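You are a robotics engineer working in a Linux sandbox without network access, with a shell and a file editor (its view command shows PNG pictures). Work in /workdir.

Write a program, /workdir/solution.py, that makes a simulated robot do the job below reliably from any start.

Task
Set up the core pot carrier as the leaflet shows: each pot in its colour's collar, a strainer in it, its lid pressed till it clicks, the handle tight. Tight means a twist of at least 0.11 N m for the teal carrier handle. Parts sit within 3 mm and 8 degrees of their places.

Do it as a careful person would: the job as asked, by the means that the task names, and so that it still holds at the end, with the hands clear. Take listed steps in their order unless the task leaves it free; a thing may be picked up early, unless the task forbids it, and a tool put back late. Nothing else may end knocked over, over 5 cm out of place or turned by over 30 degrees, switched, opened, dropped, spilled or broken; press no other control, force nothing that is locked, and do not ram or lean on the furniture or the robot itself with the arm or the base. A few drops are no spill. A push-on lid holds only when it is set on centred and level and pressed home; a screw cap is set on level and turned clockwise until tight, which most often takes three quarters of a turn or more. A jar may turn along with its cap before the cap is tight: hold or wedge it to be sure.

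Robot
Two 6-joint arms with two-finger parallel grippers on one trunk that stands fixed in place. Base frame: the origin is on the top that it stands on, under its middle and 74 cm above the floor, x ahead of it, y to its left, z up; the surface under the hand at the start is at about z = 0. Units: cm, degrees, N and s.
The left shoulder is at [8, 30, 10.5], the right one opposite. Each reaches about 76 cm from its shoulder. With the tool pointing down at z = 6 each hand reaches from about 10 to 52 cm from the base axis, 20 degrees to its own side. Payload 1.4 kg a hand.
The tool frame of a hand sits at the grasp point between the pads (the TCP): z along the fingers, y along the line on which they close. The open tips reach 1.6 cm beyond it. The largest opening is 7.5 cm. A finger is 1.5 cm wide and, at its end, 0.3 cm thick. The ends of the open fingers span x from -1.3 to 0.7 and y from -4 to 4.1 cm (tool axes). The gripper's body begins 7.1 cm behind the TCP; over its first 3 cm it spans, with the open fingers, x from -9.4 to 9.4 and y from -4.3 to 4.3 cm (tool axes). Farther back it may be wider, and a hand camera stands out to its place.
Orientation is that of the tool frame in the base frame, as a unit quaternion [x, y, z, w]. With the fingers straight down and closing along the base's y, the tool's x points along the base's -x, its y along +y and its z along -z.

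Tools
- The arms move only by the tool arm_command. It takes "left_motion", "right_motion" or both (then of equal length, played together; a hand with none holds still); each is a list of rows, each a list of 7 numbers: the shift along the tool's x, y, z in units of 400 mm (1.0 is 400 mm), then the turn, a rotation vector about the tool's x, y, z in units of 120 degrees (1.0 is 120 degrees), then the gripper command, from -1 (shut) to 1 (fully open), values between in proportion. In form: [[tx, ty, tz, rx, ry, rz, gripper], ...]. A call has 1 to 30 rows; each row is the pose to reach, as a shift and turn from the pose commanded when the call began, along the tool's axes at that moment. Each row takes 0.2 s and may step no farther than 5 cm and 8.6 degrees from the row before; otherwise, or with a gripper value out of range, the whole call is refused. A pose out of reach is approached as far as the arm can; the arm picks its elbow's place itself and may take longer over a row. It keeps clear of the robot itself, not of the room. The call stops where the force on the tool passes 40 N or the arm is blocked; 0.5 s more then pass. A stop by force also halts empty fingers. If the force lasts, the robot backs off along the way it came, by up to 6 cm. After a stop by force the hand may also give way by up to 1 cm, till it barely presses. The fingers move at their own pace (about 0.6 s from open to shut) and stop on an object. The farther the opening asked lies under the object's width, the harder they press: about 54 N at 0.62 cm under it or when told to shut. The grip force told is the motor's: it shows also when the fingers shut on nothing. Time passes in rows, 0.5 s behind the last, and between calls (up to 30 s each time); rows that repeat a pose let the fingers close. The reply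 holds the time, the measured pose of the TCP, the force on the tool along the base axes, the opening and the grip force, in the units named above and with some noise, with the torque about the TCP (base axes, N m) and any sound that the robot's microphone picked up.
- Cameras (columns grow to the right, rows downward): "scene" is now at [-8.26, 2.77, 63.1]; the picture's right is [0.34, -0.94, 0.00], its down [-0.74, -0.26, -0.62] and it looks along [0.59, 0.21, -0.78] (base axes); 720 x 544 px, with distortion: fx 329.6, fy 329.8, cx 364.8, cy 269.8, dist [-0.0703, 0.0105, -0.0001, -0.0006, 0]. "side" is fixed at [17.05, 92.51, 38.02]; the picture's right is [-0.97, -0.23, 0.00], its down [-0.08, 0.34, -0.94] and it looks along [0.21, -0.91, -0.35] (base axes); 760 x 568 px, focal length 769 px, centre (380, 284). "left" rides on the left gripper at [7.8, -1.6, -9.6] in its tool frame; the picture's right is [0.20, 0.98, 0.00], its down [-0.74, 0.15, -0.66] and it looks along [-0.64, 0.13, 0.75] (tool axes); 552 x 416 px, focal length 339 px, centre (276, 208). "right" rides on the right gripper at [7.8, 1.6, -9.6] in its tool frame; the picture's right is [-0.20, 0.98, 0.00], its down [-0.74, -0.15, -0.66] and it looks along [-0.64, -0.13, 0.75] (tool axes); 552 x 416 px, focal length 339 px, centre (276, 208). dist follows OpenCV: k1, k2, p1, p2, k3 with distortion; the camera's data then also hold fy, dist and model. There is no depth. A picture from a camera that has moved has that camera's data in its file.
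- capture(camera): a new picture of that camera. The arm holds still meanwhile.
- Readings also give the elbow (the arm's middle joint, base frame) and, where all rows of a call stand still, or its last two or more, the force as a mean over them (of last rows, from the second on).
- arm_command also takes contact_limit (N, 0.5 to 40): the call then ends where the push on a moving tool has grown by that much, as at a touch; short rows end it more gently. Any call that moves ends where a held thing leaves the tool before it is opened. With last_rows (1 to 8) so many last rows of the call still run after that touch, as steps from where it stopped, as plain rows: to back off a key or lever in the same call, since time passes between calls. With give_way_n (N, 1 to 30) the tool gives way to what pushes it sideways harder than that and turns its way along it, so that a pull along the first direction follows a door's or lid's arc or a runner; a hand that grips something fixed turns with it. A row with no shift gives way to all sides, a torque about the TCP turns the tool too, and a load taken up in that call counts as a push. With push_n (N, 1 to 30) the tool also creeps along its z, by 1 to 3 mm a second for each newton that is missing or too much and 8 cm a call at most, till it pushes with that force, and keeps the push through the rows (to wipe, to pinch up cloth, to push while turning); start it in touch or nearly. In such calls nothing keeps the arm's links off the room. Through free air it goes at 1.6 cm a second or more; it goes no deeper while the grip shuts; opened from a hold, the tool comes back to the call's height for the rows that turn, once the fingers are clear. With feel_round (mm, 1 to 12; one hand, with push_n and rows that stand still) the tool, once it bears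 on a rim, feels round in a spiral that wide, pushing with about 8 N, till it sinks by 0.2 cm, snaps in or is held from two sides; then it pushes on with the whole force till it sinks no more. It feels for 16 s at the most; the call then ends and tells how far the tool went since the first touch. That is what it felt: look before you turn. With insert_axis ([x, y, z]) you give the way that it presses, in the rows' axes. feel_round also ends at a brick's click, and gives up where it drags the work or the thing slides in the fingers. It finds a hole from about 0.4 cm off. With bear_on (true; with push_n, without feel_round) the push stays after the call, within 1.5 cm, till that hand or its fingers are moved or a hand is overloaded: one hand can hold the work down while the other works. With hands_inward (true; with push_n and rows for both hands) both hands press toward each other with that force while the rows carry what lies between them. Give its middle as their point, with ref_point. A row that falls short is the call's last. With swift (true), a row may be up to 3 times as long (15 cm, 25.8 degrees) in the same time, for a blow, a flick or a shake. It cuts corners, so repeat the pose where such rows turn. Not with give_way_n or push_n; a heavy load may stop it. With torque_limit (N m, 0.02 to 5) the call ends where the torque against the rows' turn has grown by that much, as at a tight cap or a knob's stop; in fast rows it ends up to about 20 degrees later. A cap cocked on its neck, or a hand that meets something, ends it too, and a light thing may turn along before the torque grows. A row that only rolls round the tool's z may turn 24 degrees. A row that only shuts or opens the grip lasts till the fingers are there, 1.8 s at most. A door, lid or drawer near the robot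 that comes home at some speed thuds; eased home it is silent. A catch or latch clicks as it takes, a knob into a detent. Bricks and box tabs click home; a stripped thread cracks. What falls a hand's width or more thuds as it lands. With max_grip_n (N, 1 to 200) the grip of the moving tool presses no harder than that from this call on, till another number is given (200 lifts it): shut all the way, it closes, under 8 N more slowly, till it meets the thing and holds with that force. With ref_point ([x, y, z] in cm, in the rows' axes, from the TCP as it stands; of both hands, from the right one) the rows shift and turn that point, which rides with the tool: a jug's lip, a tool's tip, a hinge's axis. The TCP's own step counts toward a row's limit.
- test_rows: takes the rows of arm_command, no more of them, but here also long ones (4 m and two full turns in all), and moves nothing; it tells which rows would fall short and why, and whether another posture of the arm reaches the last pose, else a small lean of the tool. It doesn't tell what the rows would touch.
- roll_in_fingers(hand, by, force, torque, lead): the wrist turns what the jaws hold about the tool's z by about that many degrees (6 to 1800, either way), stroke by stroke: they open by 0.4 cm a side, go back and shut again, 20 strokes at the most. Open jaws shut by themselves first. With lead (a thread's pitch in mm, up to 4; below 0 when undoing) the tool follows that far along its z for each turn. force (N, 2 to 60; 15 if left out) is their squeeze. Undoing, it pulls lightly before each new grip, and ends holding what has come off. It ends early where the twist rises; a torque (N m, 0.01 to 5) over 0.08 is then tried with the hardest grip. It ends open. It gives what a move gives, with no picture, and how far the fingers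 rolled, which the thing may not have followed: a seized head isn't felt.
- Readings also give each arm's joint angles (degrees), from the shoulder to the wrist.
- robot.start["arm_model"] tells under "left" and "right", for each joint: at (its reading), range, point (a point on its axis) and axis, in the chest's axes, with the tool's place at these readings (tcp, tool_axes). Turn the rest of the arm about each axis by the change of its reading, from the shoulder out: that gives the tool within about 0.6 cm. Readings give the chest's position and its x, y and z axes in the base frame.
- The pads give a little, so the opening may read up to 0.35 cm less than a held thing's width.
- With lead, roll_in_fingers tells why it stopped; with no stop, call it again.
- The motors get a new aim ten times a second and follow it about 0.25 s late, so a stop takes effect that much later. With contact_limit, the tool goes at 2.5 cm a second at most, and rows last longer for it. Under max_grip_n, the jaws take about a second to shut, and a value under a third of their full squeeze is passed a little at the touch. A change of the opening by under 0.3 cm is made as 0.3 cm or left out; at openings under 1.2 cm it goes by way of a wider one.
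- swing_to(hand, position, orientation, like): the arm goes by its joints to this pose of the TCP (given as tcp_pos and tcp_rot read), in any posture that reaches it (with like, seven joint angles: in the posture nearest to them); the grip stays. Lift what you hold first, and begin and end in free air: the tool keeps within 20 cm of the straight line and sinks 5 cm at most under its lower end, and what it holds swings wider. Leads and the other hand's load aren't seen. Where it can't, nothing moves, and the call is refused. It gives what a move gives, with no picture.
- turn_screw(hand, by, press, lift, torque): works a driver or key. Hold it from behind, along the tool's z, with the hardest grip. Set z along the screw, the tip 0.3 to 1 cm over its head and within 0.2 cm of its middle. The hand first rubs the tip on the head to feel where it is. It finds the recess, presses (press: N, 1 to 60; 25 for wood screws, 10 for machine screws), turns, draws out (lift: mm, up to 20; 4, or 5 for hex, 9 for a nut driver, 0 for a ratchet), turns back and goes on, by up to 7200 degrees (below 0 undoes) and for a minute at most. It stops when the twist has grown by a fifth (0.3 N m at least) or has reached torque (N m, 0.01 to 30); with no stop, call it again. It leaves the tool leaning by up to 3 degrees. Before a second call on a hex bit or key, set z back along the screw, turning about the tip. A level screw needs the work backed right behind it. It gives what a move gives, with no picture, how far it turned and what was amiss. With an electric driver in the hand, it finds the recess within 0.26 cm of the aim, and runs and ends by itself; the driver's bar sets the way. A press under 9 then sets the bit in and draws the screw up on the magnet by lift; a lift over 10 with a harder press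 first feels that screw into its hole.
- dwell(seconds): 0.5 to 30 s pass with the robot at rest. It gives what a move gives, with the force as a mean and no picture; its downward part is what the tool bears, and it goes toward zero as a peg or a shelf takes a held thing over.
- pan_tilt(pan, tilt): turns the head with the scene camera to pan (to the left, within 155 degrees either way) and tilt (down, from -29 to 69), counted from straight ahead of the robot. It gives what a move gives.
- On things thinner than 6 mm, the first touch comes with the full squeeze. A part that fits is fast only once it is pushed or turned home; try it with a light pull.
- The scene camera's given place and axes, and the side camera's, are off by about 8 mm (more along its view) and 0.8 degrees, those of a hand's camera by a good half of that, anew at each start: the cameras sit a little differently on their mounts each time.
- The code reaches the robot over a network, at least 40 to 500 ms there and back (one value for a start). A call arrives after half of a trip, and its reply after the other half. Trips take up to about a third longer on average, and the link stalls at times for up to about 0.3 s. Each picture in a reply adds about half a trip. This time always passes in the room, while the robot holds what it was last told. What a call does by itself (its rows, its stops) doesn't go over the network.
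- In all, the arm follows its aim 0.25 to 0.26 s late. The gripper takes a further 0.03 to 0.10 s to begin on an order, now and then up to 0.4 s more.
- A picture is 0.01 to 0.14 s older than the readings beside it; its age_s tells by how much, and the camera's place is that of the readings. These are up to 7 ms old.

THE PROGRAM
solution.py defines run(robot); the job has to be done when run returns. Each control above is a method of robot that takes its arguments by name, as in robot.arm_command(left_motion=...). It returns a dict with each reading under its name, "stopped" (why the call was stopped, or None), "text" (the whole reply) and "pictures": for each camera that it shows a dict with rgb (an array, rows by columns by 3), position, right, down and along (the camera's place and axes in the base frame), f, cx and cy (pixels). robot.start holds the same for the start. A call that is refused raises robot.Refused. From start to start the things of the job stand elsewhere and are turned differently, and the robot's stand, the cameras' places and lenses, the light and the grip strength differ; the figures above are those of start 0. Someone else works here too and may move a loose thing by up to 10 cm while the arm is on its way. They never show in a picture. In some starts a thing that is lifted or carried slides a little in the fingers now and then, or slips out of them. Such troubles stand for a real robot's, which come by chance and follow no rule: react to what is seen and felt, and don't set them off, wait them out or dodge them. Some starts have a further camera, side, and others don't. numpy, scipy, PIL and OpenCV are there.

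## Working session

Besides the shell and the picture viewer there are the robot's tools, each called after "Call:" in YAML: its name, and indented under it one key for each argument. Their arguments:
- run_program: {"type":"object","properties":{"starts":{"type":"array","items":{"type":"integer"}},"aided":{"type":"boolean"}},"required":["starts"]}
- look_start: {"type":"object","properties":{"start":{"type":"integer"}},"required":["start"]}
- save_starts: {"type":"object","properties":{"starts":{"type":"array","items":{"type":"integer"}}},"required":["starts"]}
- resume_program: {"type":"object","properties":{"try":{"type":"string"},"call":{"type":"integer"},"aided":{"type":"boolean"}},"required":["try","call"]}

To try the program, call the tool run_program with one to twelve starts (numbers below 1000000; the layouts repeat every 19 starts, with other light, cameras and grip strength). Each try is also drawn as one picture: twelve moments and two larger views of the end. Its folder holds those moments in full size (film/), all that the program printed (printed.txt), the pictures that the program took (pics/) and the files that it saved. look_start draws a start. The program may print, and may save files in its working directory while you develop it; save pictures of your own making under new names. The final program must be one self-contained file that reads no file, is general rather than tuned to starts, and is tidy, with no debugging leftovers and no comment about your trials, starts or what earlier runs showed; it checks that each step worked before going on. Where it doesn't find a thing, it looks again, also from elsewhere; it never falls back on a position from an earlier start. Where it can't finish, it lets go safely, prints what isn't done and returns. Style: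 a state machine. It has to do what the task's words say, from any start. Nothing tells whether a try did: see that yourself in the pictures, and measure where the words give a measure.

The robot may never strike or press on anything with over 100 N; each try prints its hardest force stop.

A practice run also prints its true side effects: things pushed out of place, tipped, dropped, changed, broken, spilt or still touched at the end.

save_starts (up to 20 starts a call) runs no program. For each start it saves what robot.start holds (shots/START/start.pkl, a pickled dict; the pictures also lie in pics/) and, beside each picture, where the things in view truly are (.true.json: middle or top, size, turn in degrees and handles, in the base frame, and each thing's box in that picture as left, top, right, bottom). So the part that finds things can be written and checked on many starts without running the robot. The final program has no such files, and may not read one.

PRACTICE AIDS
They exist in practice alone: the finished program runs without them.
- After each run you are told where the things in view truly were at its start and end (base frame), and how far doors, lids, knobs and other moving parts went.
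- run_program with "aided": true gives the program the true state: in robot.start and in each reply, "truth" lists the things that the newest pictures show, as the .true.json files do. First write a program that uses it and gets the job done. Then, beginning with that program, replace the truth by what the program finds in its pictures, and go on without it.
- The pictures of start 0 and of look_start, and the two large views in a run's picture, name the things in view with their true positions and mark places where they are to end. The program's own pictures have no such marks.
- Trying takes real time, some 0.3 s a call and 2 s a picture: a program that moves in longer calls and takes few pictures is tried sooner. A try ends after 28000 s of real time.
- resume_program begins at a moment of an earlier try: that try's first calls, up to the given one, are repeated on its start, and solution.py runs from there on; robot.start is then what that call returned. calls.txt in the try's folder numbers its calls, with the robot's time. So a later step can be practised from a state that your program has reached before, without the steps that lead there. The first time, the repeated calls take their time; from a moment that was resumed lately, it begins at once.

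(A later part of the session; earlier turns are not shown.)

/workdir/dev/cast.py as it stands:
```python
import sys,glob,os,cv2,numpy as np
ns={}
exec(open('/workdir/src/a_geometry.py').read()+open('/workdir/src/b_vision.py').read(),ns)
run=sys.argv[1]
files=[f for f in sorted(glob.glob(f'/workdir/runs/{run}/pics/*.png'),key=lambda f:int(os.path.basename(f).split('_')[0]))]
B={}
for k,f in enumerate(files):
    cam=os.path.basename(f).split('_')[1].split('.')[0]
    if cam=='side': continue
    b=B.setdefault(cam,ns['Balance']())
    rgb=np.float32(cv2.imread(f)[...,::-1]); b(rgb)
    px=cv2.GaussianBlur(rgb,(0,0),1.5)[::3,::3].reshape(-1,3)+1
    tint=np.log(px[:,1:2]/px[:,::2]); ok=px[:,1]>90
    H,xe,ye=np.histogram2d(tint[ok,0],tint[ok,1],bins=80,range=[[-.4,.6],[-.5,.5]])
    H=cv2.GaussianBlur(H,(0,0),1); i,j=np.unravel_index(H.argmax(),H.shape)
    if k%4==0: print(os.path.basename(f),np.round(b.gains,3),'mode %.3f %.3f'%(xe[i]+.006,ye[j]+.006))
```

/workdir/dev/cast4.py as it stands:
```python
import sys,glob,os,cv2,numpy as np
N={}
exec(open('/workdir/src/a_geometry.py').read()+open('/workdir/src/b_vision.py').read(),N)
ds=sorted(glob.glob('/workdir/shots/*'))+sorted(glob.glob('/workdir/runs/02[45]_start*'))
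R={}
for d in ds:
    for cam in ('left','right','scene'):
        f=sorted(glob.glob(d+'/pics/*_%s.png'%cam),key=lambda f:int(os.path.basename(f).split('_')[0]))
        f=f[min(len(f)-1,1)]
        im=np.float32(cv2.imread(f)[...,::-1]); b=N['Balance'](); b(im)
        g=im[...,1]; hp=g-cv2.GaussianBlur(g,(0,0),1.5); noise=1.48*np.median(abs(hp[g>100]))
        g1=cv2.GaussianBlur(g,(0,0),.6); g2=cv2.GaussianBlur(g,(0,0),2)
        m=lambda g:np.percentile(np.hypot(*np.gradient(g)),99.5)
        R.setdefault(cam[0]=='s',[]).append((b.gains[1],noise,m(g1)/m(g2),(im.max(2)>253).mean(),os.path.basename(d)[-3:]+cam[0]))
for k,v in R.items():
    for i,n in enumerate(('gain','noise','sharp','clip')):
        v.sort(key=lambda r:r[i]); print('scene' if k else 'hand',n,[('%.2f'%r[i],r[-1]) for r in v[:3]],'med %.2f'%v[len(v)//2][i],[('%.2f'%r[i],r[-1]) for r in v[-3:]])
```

Call:
run_program:
  starts: [150,154,165,152,153,155,156,147,148,149,151,160]

```text
start 150: the program ran to its end; ended at 932 s after 615 calls; force stops 0; side effects: none; picture: runs/027_start150/film.png
truly, at the start (base frame, cm): carrier disc middle [38.0, -5.7, 1.1], turned 169.0 degrees; red core pot middle [55.7, -23.5, 1.9], turned -45.0 degrees; white core strainer middle [60.5, -18.7, 2.2], turned -45.0 degrees; orange core pot middle [16.3, 16.7, 1.9], turned -44.0 degrees; white core strainer middle [21.0, 21.5, 2.2], turned -44.0 degrees; yellow core pot middle [26.1, 7.3, 1.9], turned -44.0 degrees; white core strainer middle [30.8, 12.1, 2.2], turned -44.0 degrees; green core pot middle [60.5, -28.3, 1.9], turned -45.0 degrees; white core strainer middle [65.3, -23.5, 2.2], turned -45.0 degrees; blue core pot middle [50.9, -18.7, 1.9], turned -45.0 degrees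; white core strainer middle [55.6, -13.9, 2.2], turned -45.0 degrees; purple core pot middle [21.2, 12.0, 1.9], turned -44.0 degrees; white core strainer middle [25.9, 16.8, 2.2], turned -44.0 degrees; pale blue pot lid middle [51.0, -28.2, 1.3], turned -45.0 degrees; pale blue pot lid middle [11.7, 11.8, 1.3], turned -44.0 degrees; pale blue pot lid middle [21.5, 2.4, 1.3], turned -44.0 degrees
truly, at the end (base frame, cm): carrier disc middle [38.1, -5.6, 1.1], turned 169.0 degrees; red core pot middle [37.1, -11.1, 2.8], turned -42.0 degrees; white core strainer middle [37.2, -11.1, 3.5], turned -13.0 degrees; orange core pot middle [32.8, -7.4, 2.8], turned 16.0 degrees; white core strainer middle [33.9, -1.9, 3.5], turned -4.0 degrees; yellow core pot middle [33.9, -1.9, 2.8], turned -54.0 degrees; white core strainer middle [43.5, -3.7, 3.5], turned -45.0 degrees; green core pot middle [39.2, -0.2, 2.8], turned -13.0 degrees; white core strainer middle [32.8, -7.4, 3.5], turned -4.0 degrees; blue core pot middle [43.4, -3.7, 2.8], turned -37.0 degrees; white core strainer middle [42.5, -9.2, 3.5], turned -17.0 degrees; purple core pot middle [42.4, -9.3, 2.8], turned -74.0 degrees; white core strainer middle [39.2, -0.1, 3.5], turned -45.0 degrees; pale blue pot lid middle [37.1, -11.1, 4.7], turned -44.0 degrees; pale blue pot lid middle [33.9, -1.9, 4.7], turned -113.0 degrees; pale blue pot lid middle [43.4, -3.7, 4.7], turned -84.0 degrees

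start 154: the program ran to its end; ended at 1146 s after 604 calls; force stops 0; side effects: none; picture: runs/027_start154/film.png
truly, at the start (base frame, cm): carrier disc middle [33.1, -7.2, 1.1], turned 42.0 degrees; red core pot middle [55.7, -23.5, 1.9], turned -45.0 degrees; white core strainer middle [60.5, -18.7, 2.2], turned -45.0 degrees; orange core pot middle [17.1, 18.4, 1.9], turned -45.0 degrees; white core strainer middle [21.8, 23.2, 2.2], turned -45.0 degrees; yellow core pot middle [26.7, 8.8, 1.9], turned -45.0 degrees; white core strainer middle [31.4, 13.5, 2.2], turned -45.0 degrees; green core pot middle [60.5, -28.3, 1.9], turned -45.0 degrees; white core strainer middle [65.3, -23.5, 2.2], turned -45.0 degrees; blue core pot middle [50.9, -18.7, 1.9], turned -45.0 degrees; white core strainer middle [55.6, -13.9, 2.2], turned -45.0 degrees; purple core pot middle [21.9, 13.6, 1.9], turned -45.0 degrees; white core strainer middle [26.6, 18.3, 2.2], turned -45.0 degrees; pale blue pot lid middle [51.0, -28.2, 1.3], turned -45.0 degrees; pale blue pot lid middle [12.3, 13.7, 1.3], turned -45.0 degrees; pale blue pot lid middle [22.0, 4.1, 1.3], turned -45.0 degrees
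truly, at the end (base frame, cm): carrier disc middle [32.9, -7.3, 1.1], turned 43.0 degrees; red core pot middle [29.1, -3.3, 2.8], turned 11.0 degrees; white core strainer middle [29.1, -3.4, 3.5], turned -12.0 degrees; orange core pot middle [34.5, -2.0, 2.8], turned -95.0 degrees; white core strainer middle [31.3, -12.6, 3.5], turned -115.0 degrees; yellow core pot middle [38.3, -6.1, 2.8], turned -65.0 degrees; white core strainer middle [38.4, -6.1, 3.5], turned -73.0 degrees; green core pot middle [36.7, -11.4, 2.8], turned -24.0 degrees; white core strainer middle [27.5, -8.6, 3.5], turned -18.0 degrees; blue core pot middle [31.3, -12.7, 2.8], turned -35.0 degrees; white core strainer middle [34.5, -2.0, 3.5], turned -28.0 degrees; purple core pot middle [27.5, -8.5, 2.8], turned -50.0 degrees; white core strainer middle [36.7, -11.4, 3.5], turned -84.0 degrees; pale blue pot lid middle [31.3, -12.7, 4.7], turned -45.0 degrees; pale blue pot lid middle [29.1, -3.3, 4.7], turned -44.0 degrees; pale blue pot lid middle [38.3, -6.1, 4.7], turned -95.0 degrees

start 165: the program ran to its end; ended at 1048 s after 735 calls; force stops 0; side effects: none; picture: runs/027_start165/film.png
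truly, at the start (base frame, cm): carrier disc middle [39.4, -5.4, 1.1], turned -39.0 degrees; red core pot middle [55.7, -23.5, 1.9], turned -45.0 degrees; white core strainer middle [60.5, -18.7, 2.2], turned -45.0 degrees; orange core pot middle [17.4, 15.8, 1.9], turned -42.0 degrees; white core strainer middle [21.9, 20.8, 2.2], turned -42.0 degrees; yellow core pot middle [27.6, 6.8, 1.9], turned -42.0 degrees; white core strainer middle [32.0, 11.8, 2.2], turned -42.0 degrees; green core pot middle [60.5, -28.3, 1.9], turned -45.0 degrees; white core strainer middle [65.3, -23.5, 2.2], turned -45.0 degrees; blue core pot middle [50.9, -18.7, 1.9], turned -45.0 degrees; white core strainer middle [55.6, -13.9, 2.2], turned -45.0 degrees; purple core pot middle [22.5, 11.3, 1.9], turned -42.0 degrees; white core strainer middle [27.0, 16.3, 2.2], turned -42.0 degrees; pale blue pot lid middle [51.0, -28.2, 1.3], turned -45.0 degrees; pale blue pot lid middle [13.0, 10.8, 1.3], turned -42.0 degrees; pale blue pot lid middle [23.1, 1.8, 1.3], turned -42.0 degrees
truly, at the end (base frame, cm): carrier disc middle [39.1, -5.8, 1.1], turned -39.0 degrees; red core pot middle [42.6, -1.5, 2.8], turned -10.0 degrees; white core strainer middle [41.2, -10.9, 3.5], turned -34.0 degrees; orange core pot middle [44.7, -6.6, 2.8], turned -61.0 degrees; white core strainer middle [37.1, -0.5, 3.5], turned -90.0 degrees; yellow core pot middle [41.2, -10.9, 2.8], turned -68.0 degrees; white core strainer middle [42.7, -1.4, 3.5], turned -42.0 degrees; green core pot middle [35.7, -10.1, 2.8], turned -9.0 degrees; white core strainer middle [33.6, -4.8, 3.5], turned -25.0 degrees; blue core pot middle [33.6, -4.9, 2.8], turned -7.0 degrees; white core strainer middle [35.6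, -10.0, 3.5], turned -4.0 degrees; purple core pot middle [37.1, -0.5, 2.8], turned -31.0 degrees; white core strainer middle [44.7, -6.7, 3.5], turned -82.0 degrees; pale blue pot lid middle [33.6, -4.9, 4.7], turned 26.0 degrees; pale blue pot lid middle [41.2, -10.9, 4.7], turned -93.0 degrees; pale blue pot lid middle [42.6, -1.5, 4.7], turned -48.0 degrees

start 152: the program ran to its end; ended at 935 s after 586 calls; force stops 0; side effects: none; picture: runs/027_start152/film.png
truly, at the start (base frame, cm): carrier disc middle [36.9, 13.8, 1.1], turned 153.0 degrees; red core pot middle [37.8, -11.0, 1.9], turned -90.0 degrees; white core strainer middle [44.5, -11.0, 2.2], turned -90.0 degrees; orange core pot middle [37.8, 45.8, 1.9], turned -90.0 degrees; white core strainer middle [44.5, 45.8, 2.2], turned -90.0 degrees; yellow core pot middle [37.8, 32.2, 1.9], turned -90.0 degrees; white core strainer middle [44.5, 32.2, 2.2], turned -90.0 degrees; green core pot middle [37.8, -17.8, 1.9], turned -90.0 degrees; white core strainer middle [44.5, -17.8, 2.2], turned -90.0 degrees; blue core pot middle [37.8, -4.2, 1.9], turned -90.0 degrees; white core strainer middle [44.5, -4.2, 2.2], turned -90.0 degrees; purple core pot middle [37.8, 39.0, 1.9], turned -90.0 degrees; white core strainer middle [44.5, 39.0, 2.2], turned -90.0 degrees; pale blue pot lid middle [31.1, -11.0, 1.3], turned -90.0 degrees; pale blue pot lid middle [31.1, 45.8, 1.3], turned -90.0 degrees; pale blue pot lid middle [31.1, 32.2, 1.3], turned -90.0 degrees
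truly, at the end (base frame, cm): carrier disc middle [36.8, 13.7, 1.1], turned 150.0 degrees; red core pot middle [34.0, 8.8, 2.8], turned -73.0 degrees; white core strainer middle [39.7, 18.5, 3.5], turned -12.0 degrees; orange core pot middle [31.2, 13.6, 2.8], turned -164.0 degrees; white core strainer middle [34.0, 18.4, 3.5], turned -142.0 degrees; yellow core pot middle [34.0, 18.5, 2.8], turned -113.0 degrees; white core strainer middle [39.6, 8.9, 3.5], turned -122.0 degrees; green core pot middle [39.6, 18.5, 2.8], turned 6.0 degrees; white core strainer middle [31.2, 13.6, 3.5], turned -44.0 degrees; blue core pot middle [42.4, 13.7, 2.8], turned -61.0 degrees; white core strainer middle [34.1, 8.7, 3.5], turned -83.0 degrees; purple core pot middle [39.6, 8.9, 2.8], turned -133.0 degrees; white core strainer middle [42.5, 13.7, 3.5], turned -133.0 degrees; pale blue pot lid middle [31.2, 13.6, 4.7], turned -103.0 degrees; pale blue pot lid middle [34.0, 8.8, 4.7], turned -142.0 degrees; pale blue pot lid middle [39.6, 8.9, 4.7], turned -137.0 degrees

start 153: the program ran to its end; ended at 1007 s after 633 calls; force stops 0; side effects: none; picture: runs/027_start153/film.png
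truly, at the start (base frame, cm): carrier disc middle [30.6, -17.3, 1.1], turned -90.0 degrees; red core pot middle [37.8, -41.0, 1.9], turned -90.0 degrees; white core strainer middle [44.5, -41.0, 2.2], turned -90.0 degrees; orange core pot middle [37.7, 16.4, 1.9], turned -84.0 degrees; white core strainer middle [44.4, 17.2, 2.2], turned -84.0 degrees; yellow core pot middle [39.2, 2.9, 1.9], turned -84.0 degrees; white core strainer middle [45.9, 3.6, 2.2], turned -84.0 degrees; green core pot middle [37.8, -47.8, 1.9], turned -90.0 degrees; white core strainer middle [44.5, -47.8, 2.2], turned -90.0 degrees; blue core pot middle [37.8, -34.2, 1.9], turned -90.0 degrees; white core strainer middle [44.5, -34.2, 2.2], turned -90.0 degrees; purple core pot middle [38.5, 9.7, 1.9], turned -84.0 degrees; white core strainer middle [45.1, 10.4, 2.2], turned -84.0 degrees; pale blue pot lid middle [31.1, -41.0, 1.3], turned -90.0 degrees; pale blue pot lid middle [31.1, 15.7, 1.3], turned -84.0 degrees; pale blue pot lid middle [32.6, 2.2, 1.3], turned -84.0 degrees
truly, at the end (base frame, cm): carrier disc middle [30.7, -17.3, 1.1], turned -89.0 degrees; red core pot middle [36.3, -17.3, 2.8], turned -118.0 degrees; white core strainer middle [33.5, -12.4, 3.5], turned -40.0 degrees; orange core pot middle [33.6, -22.1, 2.8], turned 155.0 degrees; white core strainer middle [25.1, -17.4, 3.5], turned -143.0 degrees; yellow core pot middle [28.0, -22.2, 2.8], turned -125.0 degrees; white core strainer middle [27.9, -12.4, 3.5], turned -102.0 degrees; green core pot middle [25.2, -17.4, 2.8], turned -58.0 degrees; white core strainer middle [33.7, -22.2, 3.5], turned -40.0 degrees; blue core pot middle [27.8, -12.5, 2.8], turned -66.0 degrees; white core strainer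 middle [36.4, -17.3, 3.5], turned -50.0 degrees; purple core pot middle [33.4, -12.4, 2.8], turned -102.0 degrees; white core strainer middle [28.1, -22.3, 3.5], turned -155.0 degrees; pale blue pot lid middle [33.4, -12.4, 4.7], turned -29.0 degrees; pale blue pot lid middle [25.2, -17.4, 4.7], turned -52.0 degrees; pale blue pot lid middle [27.8, -12.5, 4.7], turned -113.0 degrees

start 155: the program ran to its end; ended at 903 s after 611 calls; force stops 0; side effects: none; picture: runs/027_start155/film.png
truly, at the start (base frame, cm): carrier disc middle [30.4, -16.5, 1.1], turned 25.0 degrees; red core pot middle [37.8, -41.0, 1.9], turned -90.0 degrees; white core strainer middle [44.5, -41.0, 2.2], turned -90.0 degrees; orange core pot middle [36.4, 15.7, 1.9], turned -86.0 degrees; white core strainer middle [43.1, 16.2, 2.2], turned -86.0 degrees; yellow core pot middle [37.5, 2.1, 1.9], turned -86.0 degrees; white core strainer middle [44.1, 2.7, 2.2], turned -86.0 degrees; green core pot middle [37.8, -47.8, 1.9], turned -90.0 degrees; white core strainer middle [44.5, -47.8, 2.2], turned -90.0 degrees; blue core pot middle [37.8, -34.2, 1.9], turned -90.0 degrees; white core strainer middle [44.5, -34.2, 2.2], turned -90.0 degrees; purple core pot middle [36.9, 8.9, 1.9], turned -86.0 degrees; white core strainer middle [43.6, 9.4, 2.2], turned -86.0 degrees; pale blue pot lid middle [31.1, -41.0, 1.3], turned -90.0 degrees; pale blue pot lid middle [29.7, 15.2, 1.3], turned -86.0 degrees; pale blue pot lid middle [30.8, 1.6, 1.3], turned -86.0 degrees
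truly, at the end (base frame, cm): carrier disc middle [30.2, -16.7, 1.1], turned 26.0 degrees; red core pot middle [27.8, -11.6, 2.8], turned -37.0 degrees; white core strainer middle [35.8, -17.0, 3.5], turned -47.0 degrees; orange core pot middle [33.3, -11.9, 2.8], turned -124.0 degrees; white core strainer middle [27.2, -21.3, 3.5], turned 169.0 degrees; yellow core pot middle [35.8, -17.0, 2.8], turned -104.0 degrees; white core strainer middle [32.8, -21.7, 3.5], turned -114.0 degrees; green core pot middle [32.8, -21.7, 2.8], turned -54.0 degrees; white core strainer middle [27.8, -11.5, 3.5], turned -37.0 degrees; blue core pot middle [27.2, -21.3, 2.8], turned -66.0 degrees; white core strainer middle [33.4, -11.9, 3.5], turned -48.0 degrees; purple core pot middle [24.7, -16.3, 2.8], turned -114.0 degrees; white core strainer middle [24.7, -16.3, 3.5], turned -108.0 degrees; pale blue pot lid middle [35.8, -17.0, 4.7], turned -9.0 degrees; pale blue pot lid middle [27.2, -21.3, 4.7], turned -174.0 degrees; pale blue pot lid middle [32.8, -21.7, 4.7], turned -106.0 degrees

start 156: the program ran to its end; ended at 1116 s after 574 calls; force stops 0; side effects: none; picture: runs/027_start156/film.png
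truly, at the start (base frame, cm): carrier disc middle [27.3, -19.8, 1.1], turned -73.0 degrees; red core pot middle [32.8, -46.0, 1.9], turned -90.0 degrees; white core strainer middle [39.5, -46.0, 2.2], turned -90.0 degrees; orange core pot middle [32.8, 10.6, 1.9], turned -93.0 degrees; white core strainer middle [39.5, 10.2, 2.2], turned -93.0 degrees; yellow core pot middle [32.1, -3.0, 1.9], turned -93.0 degrees; white core strainer middle [38.8, -3.4, 2.2], turned -93.0 degrees; green core pot middle [32.8, -52.8, 1.9], turned -90.0 degrees; white core strainer middle [39.5, -52.8, 2.2], turned -90.0 degrees; blue core pot middle [32.8, -39.2, 1.9], turned -90.0 degrees; white core strainer middle [39.5, -39.2, 2.2], turned -90.0 degrees; purple core pot middle [32.4, 3.8, 1.9], turned -93.0 degrees; white core strainer middle [39.1, 3.4, 2.2], turned -93.0 degrees; pale blue pot lid middle [26.1, -46.0, 1.3], turned -90.0 degrees; pale blue pot lid middle [26.1, 10.9, 1.3], turned -93.0 degrees; pale blue pot lid middle [25.4, -2.7, 1.3], turned -93.0 degrees
truly, at the end (base frame, cm): carrier disc middle [27.4, -19.8, 1.1], turned -73.0 degrees; red core pot middle [32.8, -18.1, 2.8], turned -19.0 degrees; white core strainer middle [28.7, -14.4, 3.5], turned -27.0 degrees; orange core pot middle [31.7, -23.6, 2.8], turned -133.0 degrees; yellow core pot middle [26.3, -25.3, 2.8], turned -164.0 degrees; white core strainer middle [23.5, -16.0, 3.5], turned -73.0 degrees; green core pot middle [22.2, -21.5, 2.8], turned -101.0 degrees; white core strainer middle [31.7, -23.6, 3.5], turned -39.0 degrees; blue core pot middle [23.4, -16.0, 2.8], turned -70.0 degrees; white core strainer middle [32.9, -18.1, 3.5], turned -23.0 degrees; purple core pot middle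 [28.7, -14.3, 2.8], turned -92.0 degrees; white core strainer middle [26.4, -25.3, 3.5], turned -160.0 degrees; pale blue pot lid middle [28.7, -14.3, 4.7], turned -59.0 degrees; pale blue pot lid middle [22.2, -21.5, 4.7], turned -63.0 degrees; pale blue pot lid middle [23.4, -16.0, 4.7], turned -129.0 degrees; pale blue pot lid middle [31.7, -23.6, 4.7], turned 9.0 degrees

start 147: the program ran to its end; ended at 894 s after 570 calls; force stops 0; side effects: none; picture: runs/027_start147/film.png
truly, at the start (base frame, cm): carrier disc middle [30.4, -16.4, 1.1], turned -91.0 degrees; red core pot middle [37.8, -41.0, 1.9], turned -90.0 degrees; white core strainer middle [44.5, -41.0, 2.2], turned -90.0 degrees; orange core pot middle [36.3, 16.1, 1.9], turned -85.0 degrees; white core strainer middle [43.0, 16.7, 2.2], turned -85.0 degrees; yellow core pot middle [37.4, 2.5, 1.9], turned -85.0 degrees; white core strainer middle [44.1, 3.1, 2.2], turned -85.0 degrees; green core pot middle [37.8, -47.8, 1.9], turned -90.0 degrees; white core strainer middle [44.5, -47.8, 2.2], turned -90.0 degrees; blue core pot middle [37.8, -34.2, 1.9], turned -90.0 degrees; white core strainer middle [44.5, -34.2, 2.2], turned -90.0 degrees; purple core pot middle [36.9, 9.3, 1.9], turned -85.0 degrees; white core strainer middle [43.5, 9.9, 2.2], turned -85.0 degrees; pale blue pot lid middle [31.1, -41.0, 1.3], turned -90.0 degrees; pale blue pot lid middle [29.6, 15.5, 1.3], turned -85.0 degrees; pale blue pot lid middle [30.8, 2.0, 1.3], turned -85.0 degrees
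truly, at the end (base frame, cm): carrier disc middle [30.3, -16.4, 1.1], turned -91.0 degrees; red core pot middle [36.0, -16.5, 2.8], turned -59.0 degrees; white core strainer middle [36.0, -16.5, 3.5], turned -28.0 degrees; orange core pot middle [33.0, -21.3, 2.8], turned 166.0 degrees; white core strainer middle [27.4, -21.1, 3.5], turned -174.0 degrees; yellow core pot middle [27.4, -21.1, 2.8], turned -115.0 degrees; white core strainer middle [33.1, -21.3, 3.5], turned -96.0 degrees; green core pot middle [24.7, -16.2, 2.8], turned -48.0 degrees; white core strainer middle [27.7, -11.4, 3.5], turned -41.0 degrees; blue core pot middle [27.6, -11.5, 2.8], turned -38.0 degrees; white core strainer middle [33.2, -11.7, 3.5], turned -61.0 degrees; purple core pot middle [33.2, -11.6, 2.8], turned -105.0 degrees; white core strainer middle [24.7, -16.2, 3.5], turned -107.0 degrees; pale blue pot lid middle [36.0, -16.5, 4.7], turned -9.0 degrees; pale blue pot lid middle [27.4, -21.1, 4.7], turned -175.0 degrees; pale blue pot lid middle [33.0, -21.3, 4.7], turned -95.0 degrees

start 148: the program ran to its end; ended at 902 s after 563 calls; force stops 0; side effects: none; picture: runs/027_start148/film.png
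truly, at the start (base frame, cm): carrier disc middle [39.6, 14.9, 1.1], turned -54.0 degrees; red core pot middle [37.8, -11.0, 1.9], turned -90.0 degrees; white core strainer middle [44.5, -11.0, 2.2], turned -90.0 degrees; orange core pot middle [37.8, 45.8, 1.9], turned -90.0 degrees; white core strainer middle [44.5, 45.8, 2.2], turned -90.0 degrees; yellow core pot middle [37.8, 32.2, 1.9], turned -90.0 degrees; white core strainer middle [44.5, 32.2, 2.2], turned -90.0 degrees; green core pot middle [37.8, -17.8, 1.9], turned -90.0 degrees; white core strainer middle [44.5, -17.8, 2.2], turned -90.0 degrees; blue core pot middle [37.8, -4.2, 1.9], turned -90.0 degrees; white core strainer middle [44.5, -4.2, 2.2], turned -90.0 degrees; purple core pot middle [37.8, 39.0, 1.9], turned -90.0 degrees; white core strainer middle [44.5, 39.0, 2.2], turned -90.0 degrees; pale blue pot lid middle [31.1, -11.0, 1.3], turned -90.0 degrees; pale blue pot lid middle [31.1, 45.8, 1.3], turned -90.0 degrees; pale blue pot lid middle [31.1, 32.2, 1.3], turned -90.0 degrees
truly, at the end (base frame, cm): carrier disc middle [39.5, 15.0, 1.1], turned -53.0 degrees; red core pot middle [44.0, 18.3, 2.8], turned -65.0 degrees; white core strainer middle [38.9, 20.6, 3.5], turned 12.0 degrees; orange core pot middle [44.8, 12.7, 2.8], turned -139.0 degrees; white core strainer middle [34.3, 17.1, 3.5], turned -128.0 degrees; yellow core pot middle [40.3, 9.4, 2.8], turned -118.0 degrees; white core strainer middle [44.8, 12.7, 3.5], turned -110.0 degrees; green core pot middle [35.1, 11.5, 2.8], turned -23.0 degrees; white core strainer middle [35.2, 11.5, 3.5], turned -51.0 degrees; blue core pot middle [34.3, 17.1, 2.8], turned -59.0 degrees; white core strainer middle [40.4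, 9.4, 3.5], turned -57.0 degrees; purple core pot middle [38.8, 20.6, 2.8], turned -121.0 degrees; white core strainer middle [44.0, 18.4, 3.5], turned -119.0 degrees; pale blue pot lid middle [35.1, 11.5, 4.7], turned -78.0 degrees; pale blue pot lid middle [40.3, 9.4, 4.7], turned -107.0 degrees; pale blue pot lid middle [44.8, 12.7, 4.7], turned -118.0 degrees

start 149: the program ran to its end; ended at 918 s after 633 calls; force stops 0; side effects: none; picture: runs/027_start149/film.png
truly, at the start (base frame, cm): carrier disc middle [30.0, -16.3, 1.1], turned 104.0 degrees; red core pot middle [32.8, -41.0, 1.9], turned -90.0 degrees; white core strainer middle [39.5, -41.0, 2.2], turned -90.0 degrees; orange core pot middle [34.0, 14.2, 1.9], turned -88.0 degrees; white core strainer middle [40.7, 14.4, 2.2], turned -88.0 degrees; yellow core pot middle [34.4, 0.6, 1.9], turned -88.0 degrees; white core strainer middle [41.1, 0.8, 2.2], turned -88.0 degrees; green core pot middle [32.8, -47.8, 1.9], turned -90.0 degrees; white core strainer middle [39.5, -47.8, 2.2], turned -90.0 degrees; blue core pot middle [32.8, -34.2, 1.9], turned -90.0 degrees; white core strainer middle [39.5, -34.2, 2.2], turned -90.0 degrees; purple core pot middle [34.2, 7.4, 1.9], turned -88.0 degrees; white core strainer middle [40.9, 7.6, 2.2], turned -88.0 degrees; pale blue pot lid middle [26.1, -41.0, 1.3], turned -90.0 degrees; pale blue pot lid middle [27.3, 14.0, 1.3], turned -88.0 degrees; pale blue pot lid middle [27.7, 0.5, 1.3], turned -88.0 degrees
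truly, at the end (base frame, cm): carrier disc middle [30.0, -16.4, 1.1], turned 106.0 degrees; red core pot middle [24.6, -18.0, 2.8], turned -46.0 degrees; white core strainer middle [31.4, -10.9, 3.5], turned -30.0 degrees; orange core pot middle [26.0, -12.5, 2.8], turned -134.0 degrees; white core strainer middle [28.7, -21.8, 3.5], turned 135.0 degrees; yellow core pot middle [31.3, -10.9, 2.8], turned -97.0 degrees; white core strainer middle [34.2, -20.2, 3.5], turned -109.0 degrees; green core pot middle [35.4, -14.8, 2.8], turned -29.0 degrees; blue core pot middle [34.1, -20.3, 2.8], turned -56.0 degrees; white core strainer middle [35.4, -14.8, 3.5], turned -38.0 degrees; purple core pot middle [28.7, -21.9, 2.8], turned -114.0 degrees; white core strainer middle [26.0, -12.5, 3.5], turned -105.0 degrees; pale blue pot lid middle [31.3, -10.9, 4.7], turned -58.0 degrees; pale blue pot lid middle [24.6, -18.0, 4.7], turned -126.0 degrees; pale blue pot lid middle [26.0, -12.5, 4.7], turned -95.0 degrees; pale blue pot lid middle [34.1, -20.3, 4.7], turned 3.0 degrees

start 151: the program ran to its end; ended at 939 s after 594 calls; force stops 0; side effects: none; picture: runs/027_start151/film.png
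truly, at the start (base frame, cm): carrier disc middle [29.8, -23.4, 1.1], turned -78.0 degrees; red core pot middle [37.8, -46.0, 1.9], turned -90.0 degrees; white core strainer middle [44.5, -46.0, 2.2], turned -90.0 degrees; orange core pot middle [35.1, 8.9, 1.9], turned -78.0 degrees; white core strainer middle [41.7, 10.3, 2.2], turned -78.0 degrees; yellow core pot middle [37.9, -4.4, 1.9], turned -78.0 degrees; white core strainer middle [44.5, -3.0, 2.2], turned -78.0 degrees; green core pot middle [37.8, -52.8, 1.9], turned -90.0 degrees; white core strainer middle [44.5, -52.8, 2.2], turned -90.0 degrees; blue core pot middle [37.8, -39.2, 1.9], turned -90.0 degrees; white core strainer middle [44.5, -39.2, 2.2], turned -90.0 degrees; purple core pot middle [36.5, 2.3, 1.9], turned -78.0 degrees; white core strainer middle [43.1, 3.6, 2.2], turned -78.0 degrees; pale blue pot lid middle [31.1, -46.0, 1.3], turned -90.0 degrees; pale blue pot lid middle [28.6, 7.5, 1.3], turned -78.0 degrees; pale blue pot lid middle [31.4, -5.8, 1.3], turned -78.0 degrees
truly, at the end (base frame, cm): carrier disc middle [29.9, -23.5, 1.1], turned -74.0 degrees; red core pot middle [35.3, -22.0, 2.8], turned -61.0 degrees; white core strainer middle [31.3, -18.0, 3.5], turned -43.0 degrees; orange core pot middle [34.0, -27.4, 2.8], turned -114.0 degrees; yellow core pot middle [28.6, -28.9, 2.8], turned -113.0 degrees; white core strainer middle [26.0, -19.6, 3.5], turned -76.0 degrees; green core pot middle [24.6, -25.0, 2.8], turned -87.0 degrees; white core strainer middle [34.0, -27.5, 3.5], turned -48.0 degrees; blue core pot middle [26.0, -19.6, 2.8], turned -38.0 degrees; white core strainer middle [35.4, -22.1, 3.5], turned -64.0 degrees; purple core pot middle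 [31.4, -18.0, 2.8], turned -104.0 degrees; white core strainer middle [28.6, -29.0, 3.5], turned -138.0 degrees; pale blue pot lid middle [31.4, -18.0, 4.7], turned -57.0 degrees; pale blue pot lid middle [24.6, -25.0, 4.7], turned -144.0 degrees; pale blue pot lid middle [26.0, -19.6, 4.7], turned -104.0 degrees; pale blue pot lid middle [34.0, -27.4, 4.7], turned 3.0 degrees

start 160: the program ran to its end; ended at 940 s after 639 calls; force stops 0; side effects: none; picture: runs/027_start160/film.png
truly, at the start (base frame, cm): carrier disc middle [21.1, -23.9, 1.1], turned 89.0 degrees; red core pot middle [32.8, -46.0, 1.9], turned -90.0 degrees; white core strainer middle [39.5, -46.0, 2.2], turned -90.0 degrees; orange core pot middle [33.1, 10.3, 1.9], turned -82.0 degrees; white core strainer middle [39.8, 11.2, 2.2], turned -82.0 degrees; yellow core pot middle [35.1, -3.2, 1.9], turned -82.0 degrees; white core strainer middle [41.7, -2.2, 2.2], turned -82.0 degrees; green core pot middle [32.8, -52.8, 1.9], turned -90.0 degrees; white core strainer middle [39.5, -52.8, 2.2], turned -90.0 degrees; blue core pot middle [32.8, -39.2, 1.9], turned -90.0 degrees; white core strainer middle [39.5, -39.2, 2.2], turned -90.0 degrees; purple core pot middle [34.1, 3.6, 1.9], turned -82.0 degrees; white core strainer middle [40.7, 4.5, 2.2], turned -82.0 degrees; pale blue pot lid middle [26.1, -46.0, 1.3], turned -90.0 degrees; pale blue pot lid middle [26.5, 9.3, 1.3], turned -82.0 degrees; pale blue pot lid middle [28.4, -4.1, 1.3], turned -82.0 degrees
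truly, at the end (base frame, cm): carrier disc middle [21.2, -23.8, 1.1], turned 92.0 degrees; red core pot middle [15.6, -24.0, 2.8], turned -3.0 degrees; white core strainer middle [23.9, -18.8, 3.5], turned -59.0 degrees; orange core pot middle [18.3, -19.1, 2.8], turned -139.0 degrees; white core strainer middle [15.6, -24.1, 3.5], turned 157.0 degrees; yellow core pot middle [23.9, -18.9, 2.8], turned -119.0 degrees; white core strainer middle [18.3, -19.0, 3.5], turned -129.0 degrees; green core pot middle [26.8, -23.6, 2.8], turned -72.0 degrees; white core strainer middle [24.3, -28.6, 3.5], turned -88.0 degrees; blue core pot middle [24.3, -28.6, 2.8], turned -139.0 degrees; white core strainer middle [26.8, -23.6, 3.5], turned -86.0 degrees; purple core pot middle [18.7, -28.8, 2.8], turned -175.0 degrees; white core strainer middle [18.7, -28.8, 3.5], turned -158.0 degrees; pale blue pot lid middle [23.9, -18.9, 4.7], turned 42.0 degrees; pale blue pot lid middle [15.6, -24.0, 4.7], turned 49.0 degrees; pale blue pot lid middle [18.3, -19.1, 4.7], turned -141.0 degrees
```

```bash
cd /workdir; cmp solution.py runs/027_start150/solution.py && echo same file; for r in runs/027_*; do echo "$r printed: [$(head -c 300 $r/printed.txt)] $(ls $r | tr '\n' ' ')"; done; python - <<'EOF'
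import glob,os,cv2,numpy as np
tiles=[]
for d in sorted(glob.glob('/workdir/runs/027_*')):
    fs=sorted(glob.glob(d+'/pics/*.png'),key=lambda f:int(os.path.basename(f).split('_')[0]))
    im=cv2.imread(fs[-1]); im=cv2.resize(im[30:300,116:436],None,fx=1.25,fy=1.25,interpolation=cv2.INTER_CUBIC)
    cv2.putText(im,d[-3:],(4,20),0,0.7,(0,0,255),2); tiles.append(im)
cv2.imwrite('/workdir/tmp/end27.png',np.vstack([np.hstack(tiles[i:i+4]) for i in range(0,12,4)]))
EOF
```

```text
same file
runs/027_start147 printed: [] calls.txt film film.png pics printed.txt solution.py 
runs/027_start148 printed: [] calls.txt film film.png pics printed.txt solution.py 
runs/027_start149 printed: [] calls.txt film film.png pics printed.txt solution.py 
runs/027_start150 printed: [] calls.txt film film.png pics printed.txt solution.py 
runs/027_start151 printed: [] calls.txt film film.png pics printed.txt solution.py 
runs/027_start152 printed: [] calls.txt film film.png pics printed.txt solution.py 
runs/027_start153 printed: [] calls.txt film film.png pics printed.txt solution.py 
runs/027_start154 printed: [] calls.txt film film.png pics printed.txt solution.py 
runs/027_start155 printed: [] calls.txt film film.png pics printed.txt solution.py 
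runs/027_start156 printed: [] calls.txt film film.png pics printed.txt solution.py 
runs/027_start160 printed: [] calls.txt film film.png pics printed.txt solution.py 
runs/027_start165 printed: [] calls.txt film film.png pics printed.txt solution.py 
```

View /workdir/tmp/end27.png

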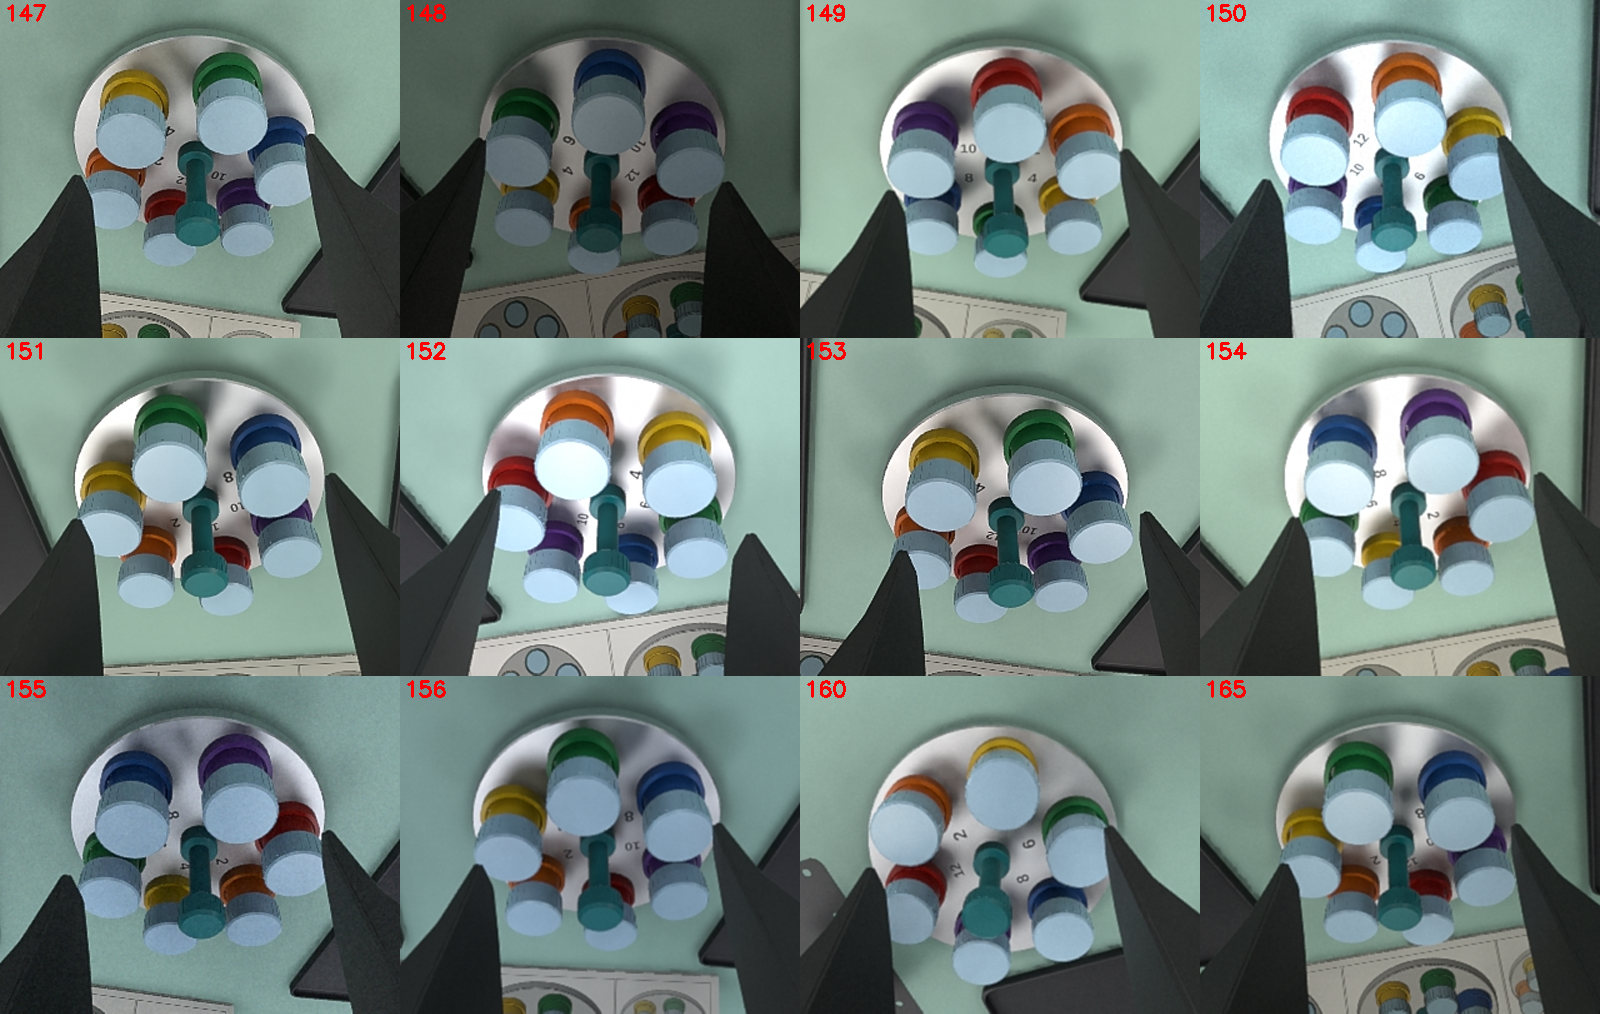

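```bash
cd /workdir && python dev/cast.py 027_start148 | grep -v right | head -24; sed -i "s/02\[45\]_start/02[67]_start/; s/ds=sorted(glob.glob('\/workdir\/shots\/\*'))+/ds=/" dev/cast4.py; python dev/cast4.py; python - <<'EOF'
import glob,cv2,numpy as np,os
fs=sorted(glob.glob('/workdir/runs/027_start148/pics/*_left.png'),key=lambda f:int(os.path.basename(f).split('_')[0]))
for f in fs[::20]:
    im=cv2.imread(f); print(os.path.basename(f),np.percentile(im[...,1],[25,50,75,90,99]))
EOF
for r in runs/027_*; do echo "$r pan_tilt $(grep -c pan_tilt $r/calls.txt) calls $(wc -l < $r/calls.txt)"; done
```

```text
000_scene.png [1.074 1.07  1.074] mode 0.006 -0.057
011_scene.png [1.064 1.061 1.065] mode 0.194 0.056
023_left.png [1.772 1.807 1.925] mode 0.168 0.119
032_left.png [1.916 1.964 2.086] mode 0.168 0.119
044_left.png [1.876 1.895 2.025] mode 0.181 0.119
058_left.png [1.708 1.734 1.85 ] mode -0.019 0.031
068_left.png [1.914 1.945 2.082] mode -0.019 0.031
080_left.png [1.89  1.927 2.059] mode 0.181 0.119
091_left.png [1.925 1.959 2.094] mode -0.019 0.031
103_left.png [1.905 1.931 2.062] mode -0.019 0.031
113_left.png [1.905 1.931 2.062] mode 0.156 -0.057
125_left.png [1.896 1.928 2.063] mode -0.044 0.094
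135_left.png [1.896 1.928 2.063] mode -0.044 0.043
169_left.png [1.863 1.914 2.038] mode -0.044 0.031
180_left.png [1.883 1.924 2.056] mode -0.019 0.031
192_left.png [1.88  1.924 2.055] mode -0.031 0.031
202_left.png [1.903 1.939 2.074] mode 0.181 0.119
213_left.png [1.919 1.964 2.099] mode 0.168 0.119
249_left.png [1.922 1.947 2.081] mode -0.031 0.031
282_left.png [1.936 1.951 2.078] mode 0.194 0.119
292_left.png [1.928 1.958 2.093] mode 0.181 0.119
304_left.png [1.857 1.894 2.022] mode 0.168 0.119
313_left.png [1.918 1.958 2.093] mode -0.019 0.031
327_left.png [1.724 1.751 1.859] mode 0.181 0.119
hand gain [('0.83', '154r'), ('0.85', '160l'), ('0.91', '131r')] med 1.04 [('1.16', '123l'), ('1.16', '165r'), ('1.81', '148l')]
hand noise [('0.91', '119l'), ('0.95', '112l'), ('0.97', '148r')] med 1.44 [('2.77', '155r'), ('2.81', '150r'), ('2.94', '156l')]
hand sharp [('1.73', '123l'), ('1.74', '125r'), ('1.74', '165l')] med 2.07 [('2.52', '119r'), ('2.61', '124r'), ('2.66', '148r')]
hand clip [('0.00', '123l'), ('0.00', '125r'), ('0.00', '165l')] med 0.00 [('0.03', '150r'), ('0.04', '112r'), ('0.04', '154r')]
scene gain [('0.84', '160s'), ('0.84', '150s'), ('0.87', '124s')] med 1.00 [('1.14', '125s'), ('1.16', '122s'), ('1.29', '112s')]
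scene noise [('0.91', '156s'), ('0.96', '147s'), ('1.00', '119s')] med 1.59 [('2.42', '123s'), ('2.44', '151s'), ('2.60', '126s')]
scene sharp [('2.14', '147s'), ('2.15', '112s'), ('2.17', '120s')] med 2.47 [('2.61', '160s'), ('2.63', '125s'), ('2.71', '124s')]
scene clip [('0.00', '112s'), ('0.00', '120s'), ('0.00', '148s')] med 0.00 [('0.02', '151s'), ('0.02', '160s'), ('0.02', '124s')]
000_left.png [ 18.  32.  81.  89. 130.]
078_left.png [ 21.  68.  91.  96. 127.]
132_left.png [ 13.  46.  77.  89. 105.]
215_left.png [ 19.  58.  90.  96. 111.]
306_left.png [ 21.  65.  88.  93. 123.]
368_left.png [ 18.  49.  79.  84. 103.]
427_left.png [ 17.  47.  75.  82. 105.]
510_left.png [ 19.  65.  83.  93. 109.]
runs/027_start147 pan_tilt 1 calls 570
runs/027_start148 pan_tilt 1 calls 563
runs/027_start149 pan_tilt 3 calls 633
runs/027_start150 pan_tilt 1 calls 615
runs/027_start151 pan_tilt 1 calls 594
runs/027_start152 pan_tilt 2 calls 586
runs/027_start153 pan_tilt 1 calls 633
runs/027_start154 pan_tilt 1 calls 604
runs/027_start155 pan_tilt 1 calls 611
runs/027_start156 pan_tilt 1 calls 574
runs/027_start160 pan_tilt 1 calls 639
runs/027_start165 pan_tilt 2 calls 735
```

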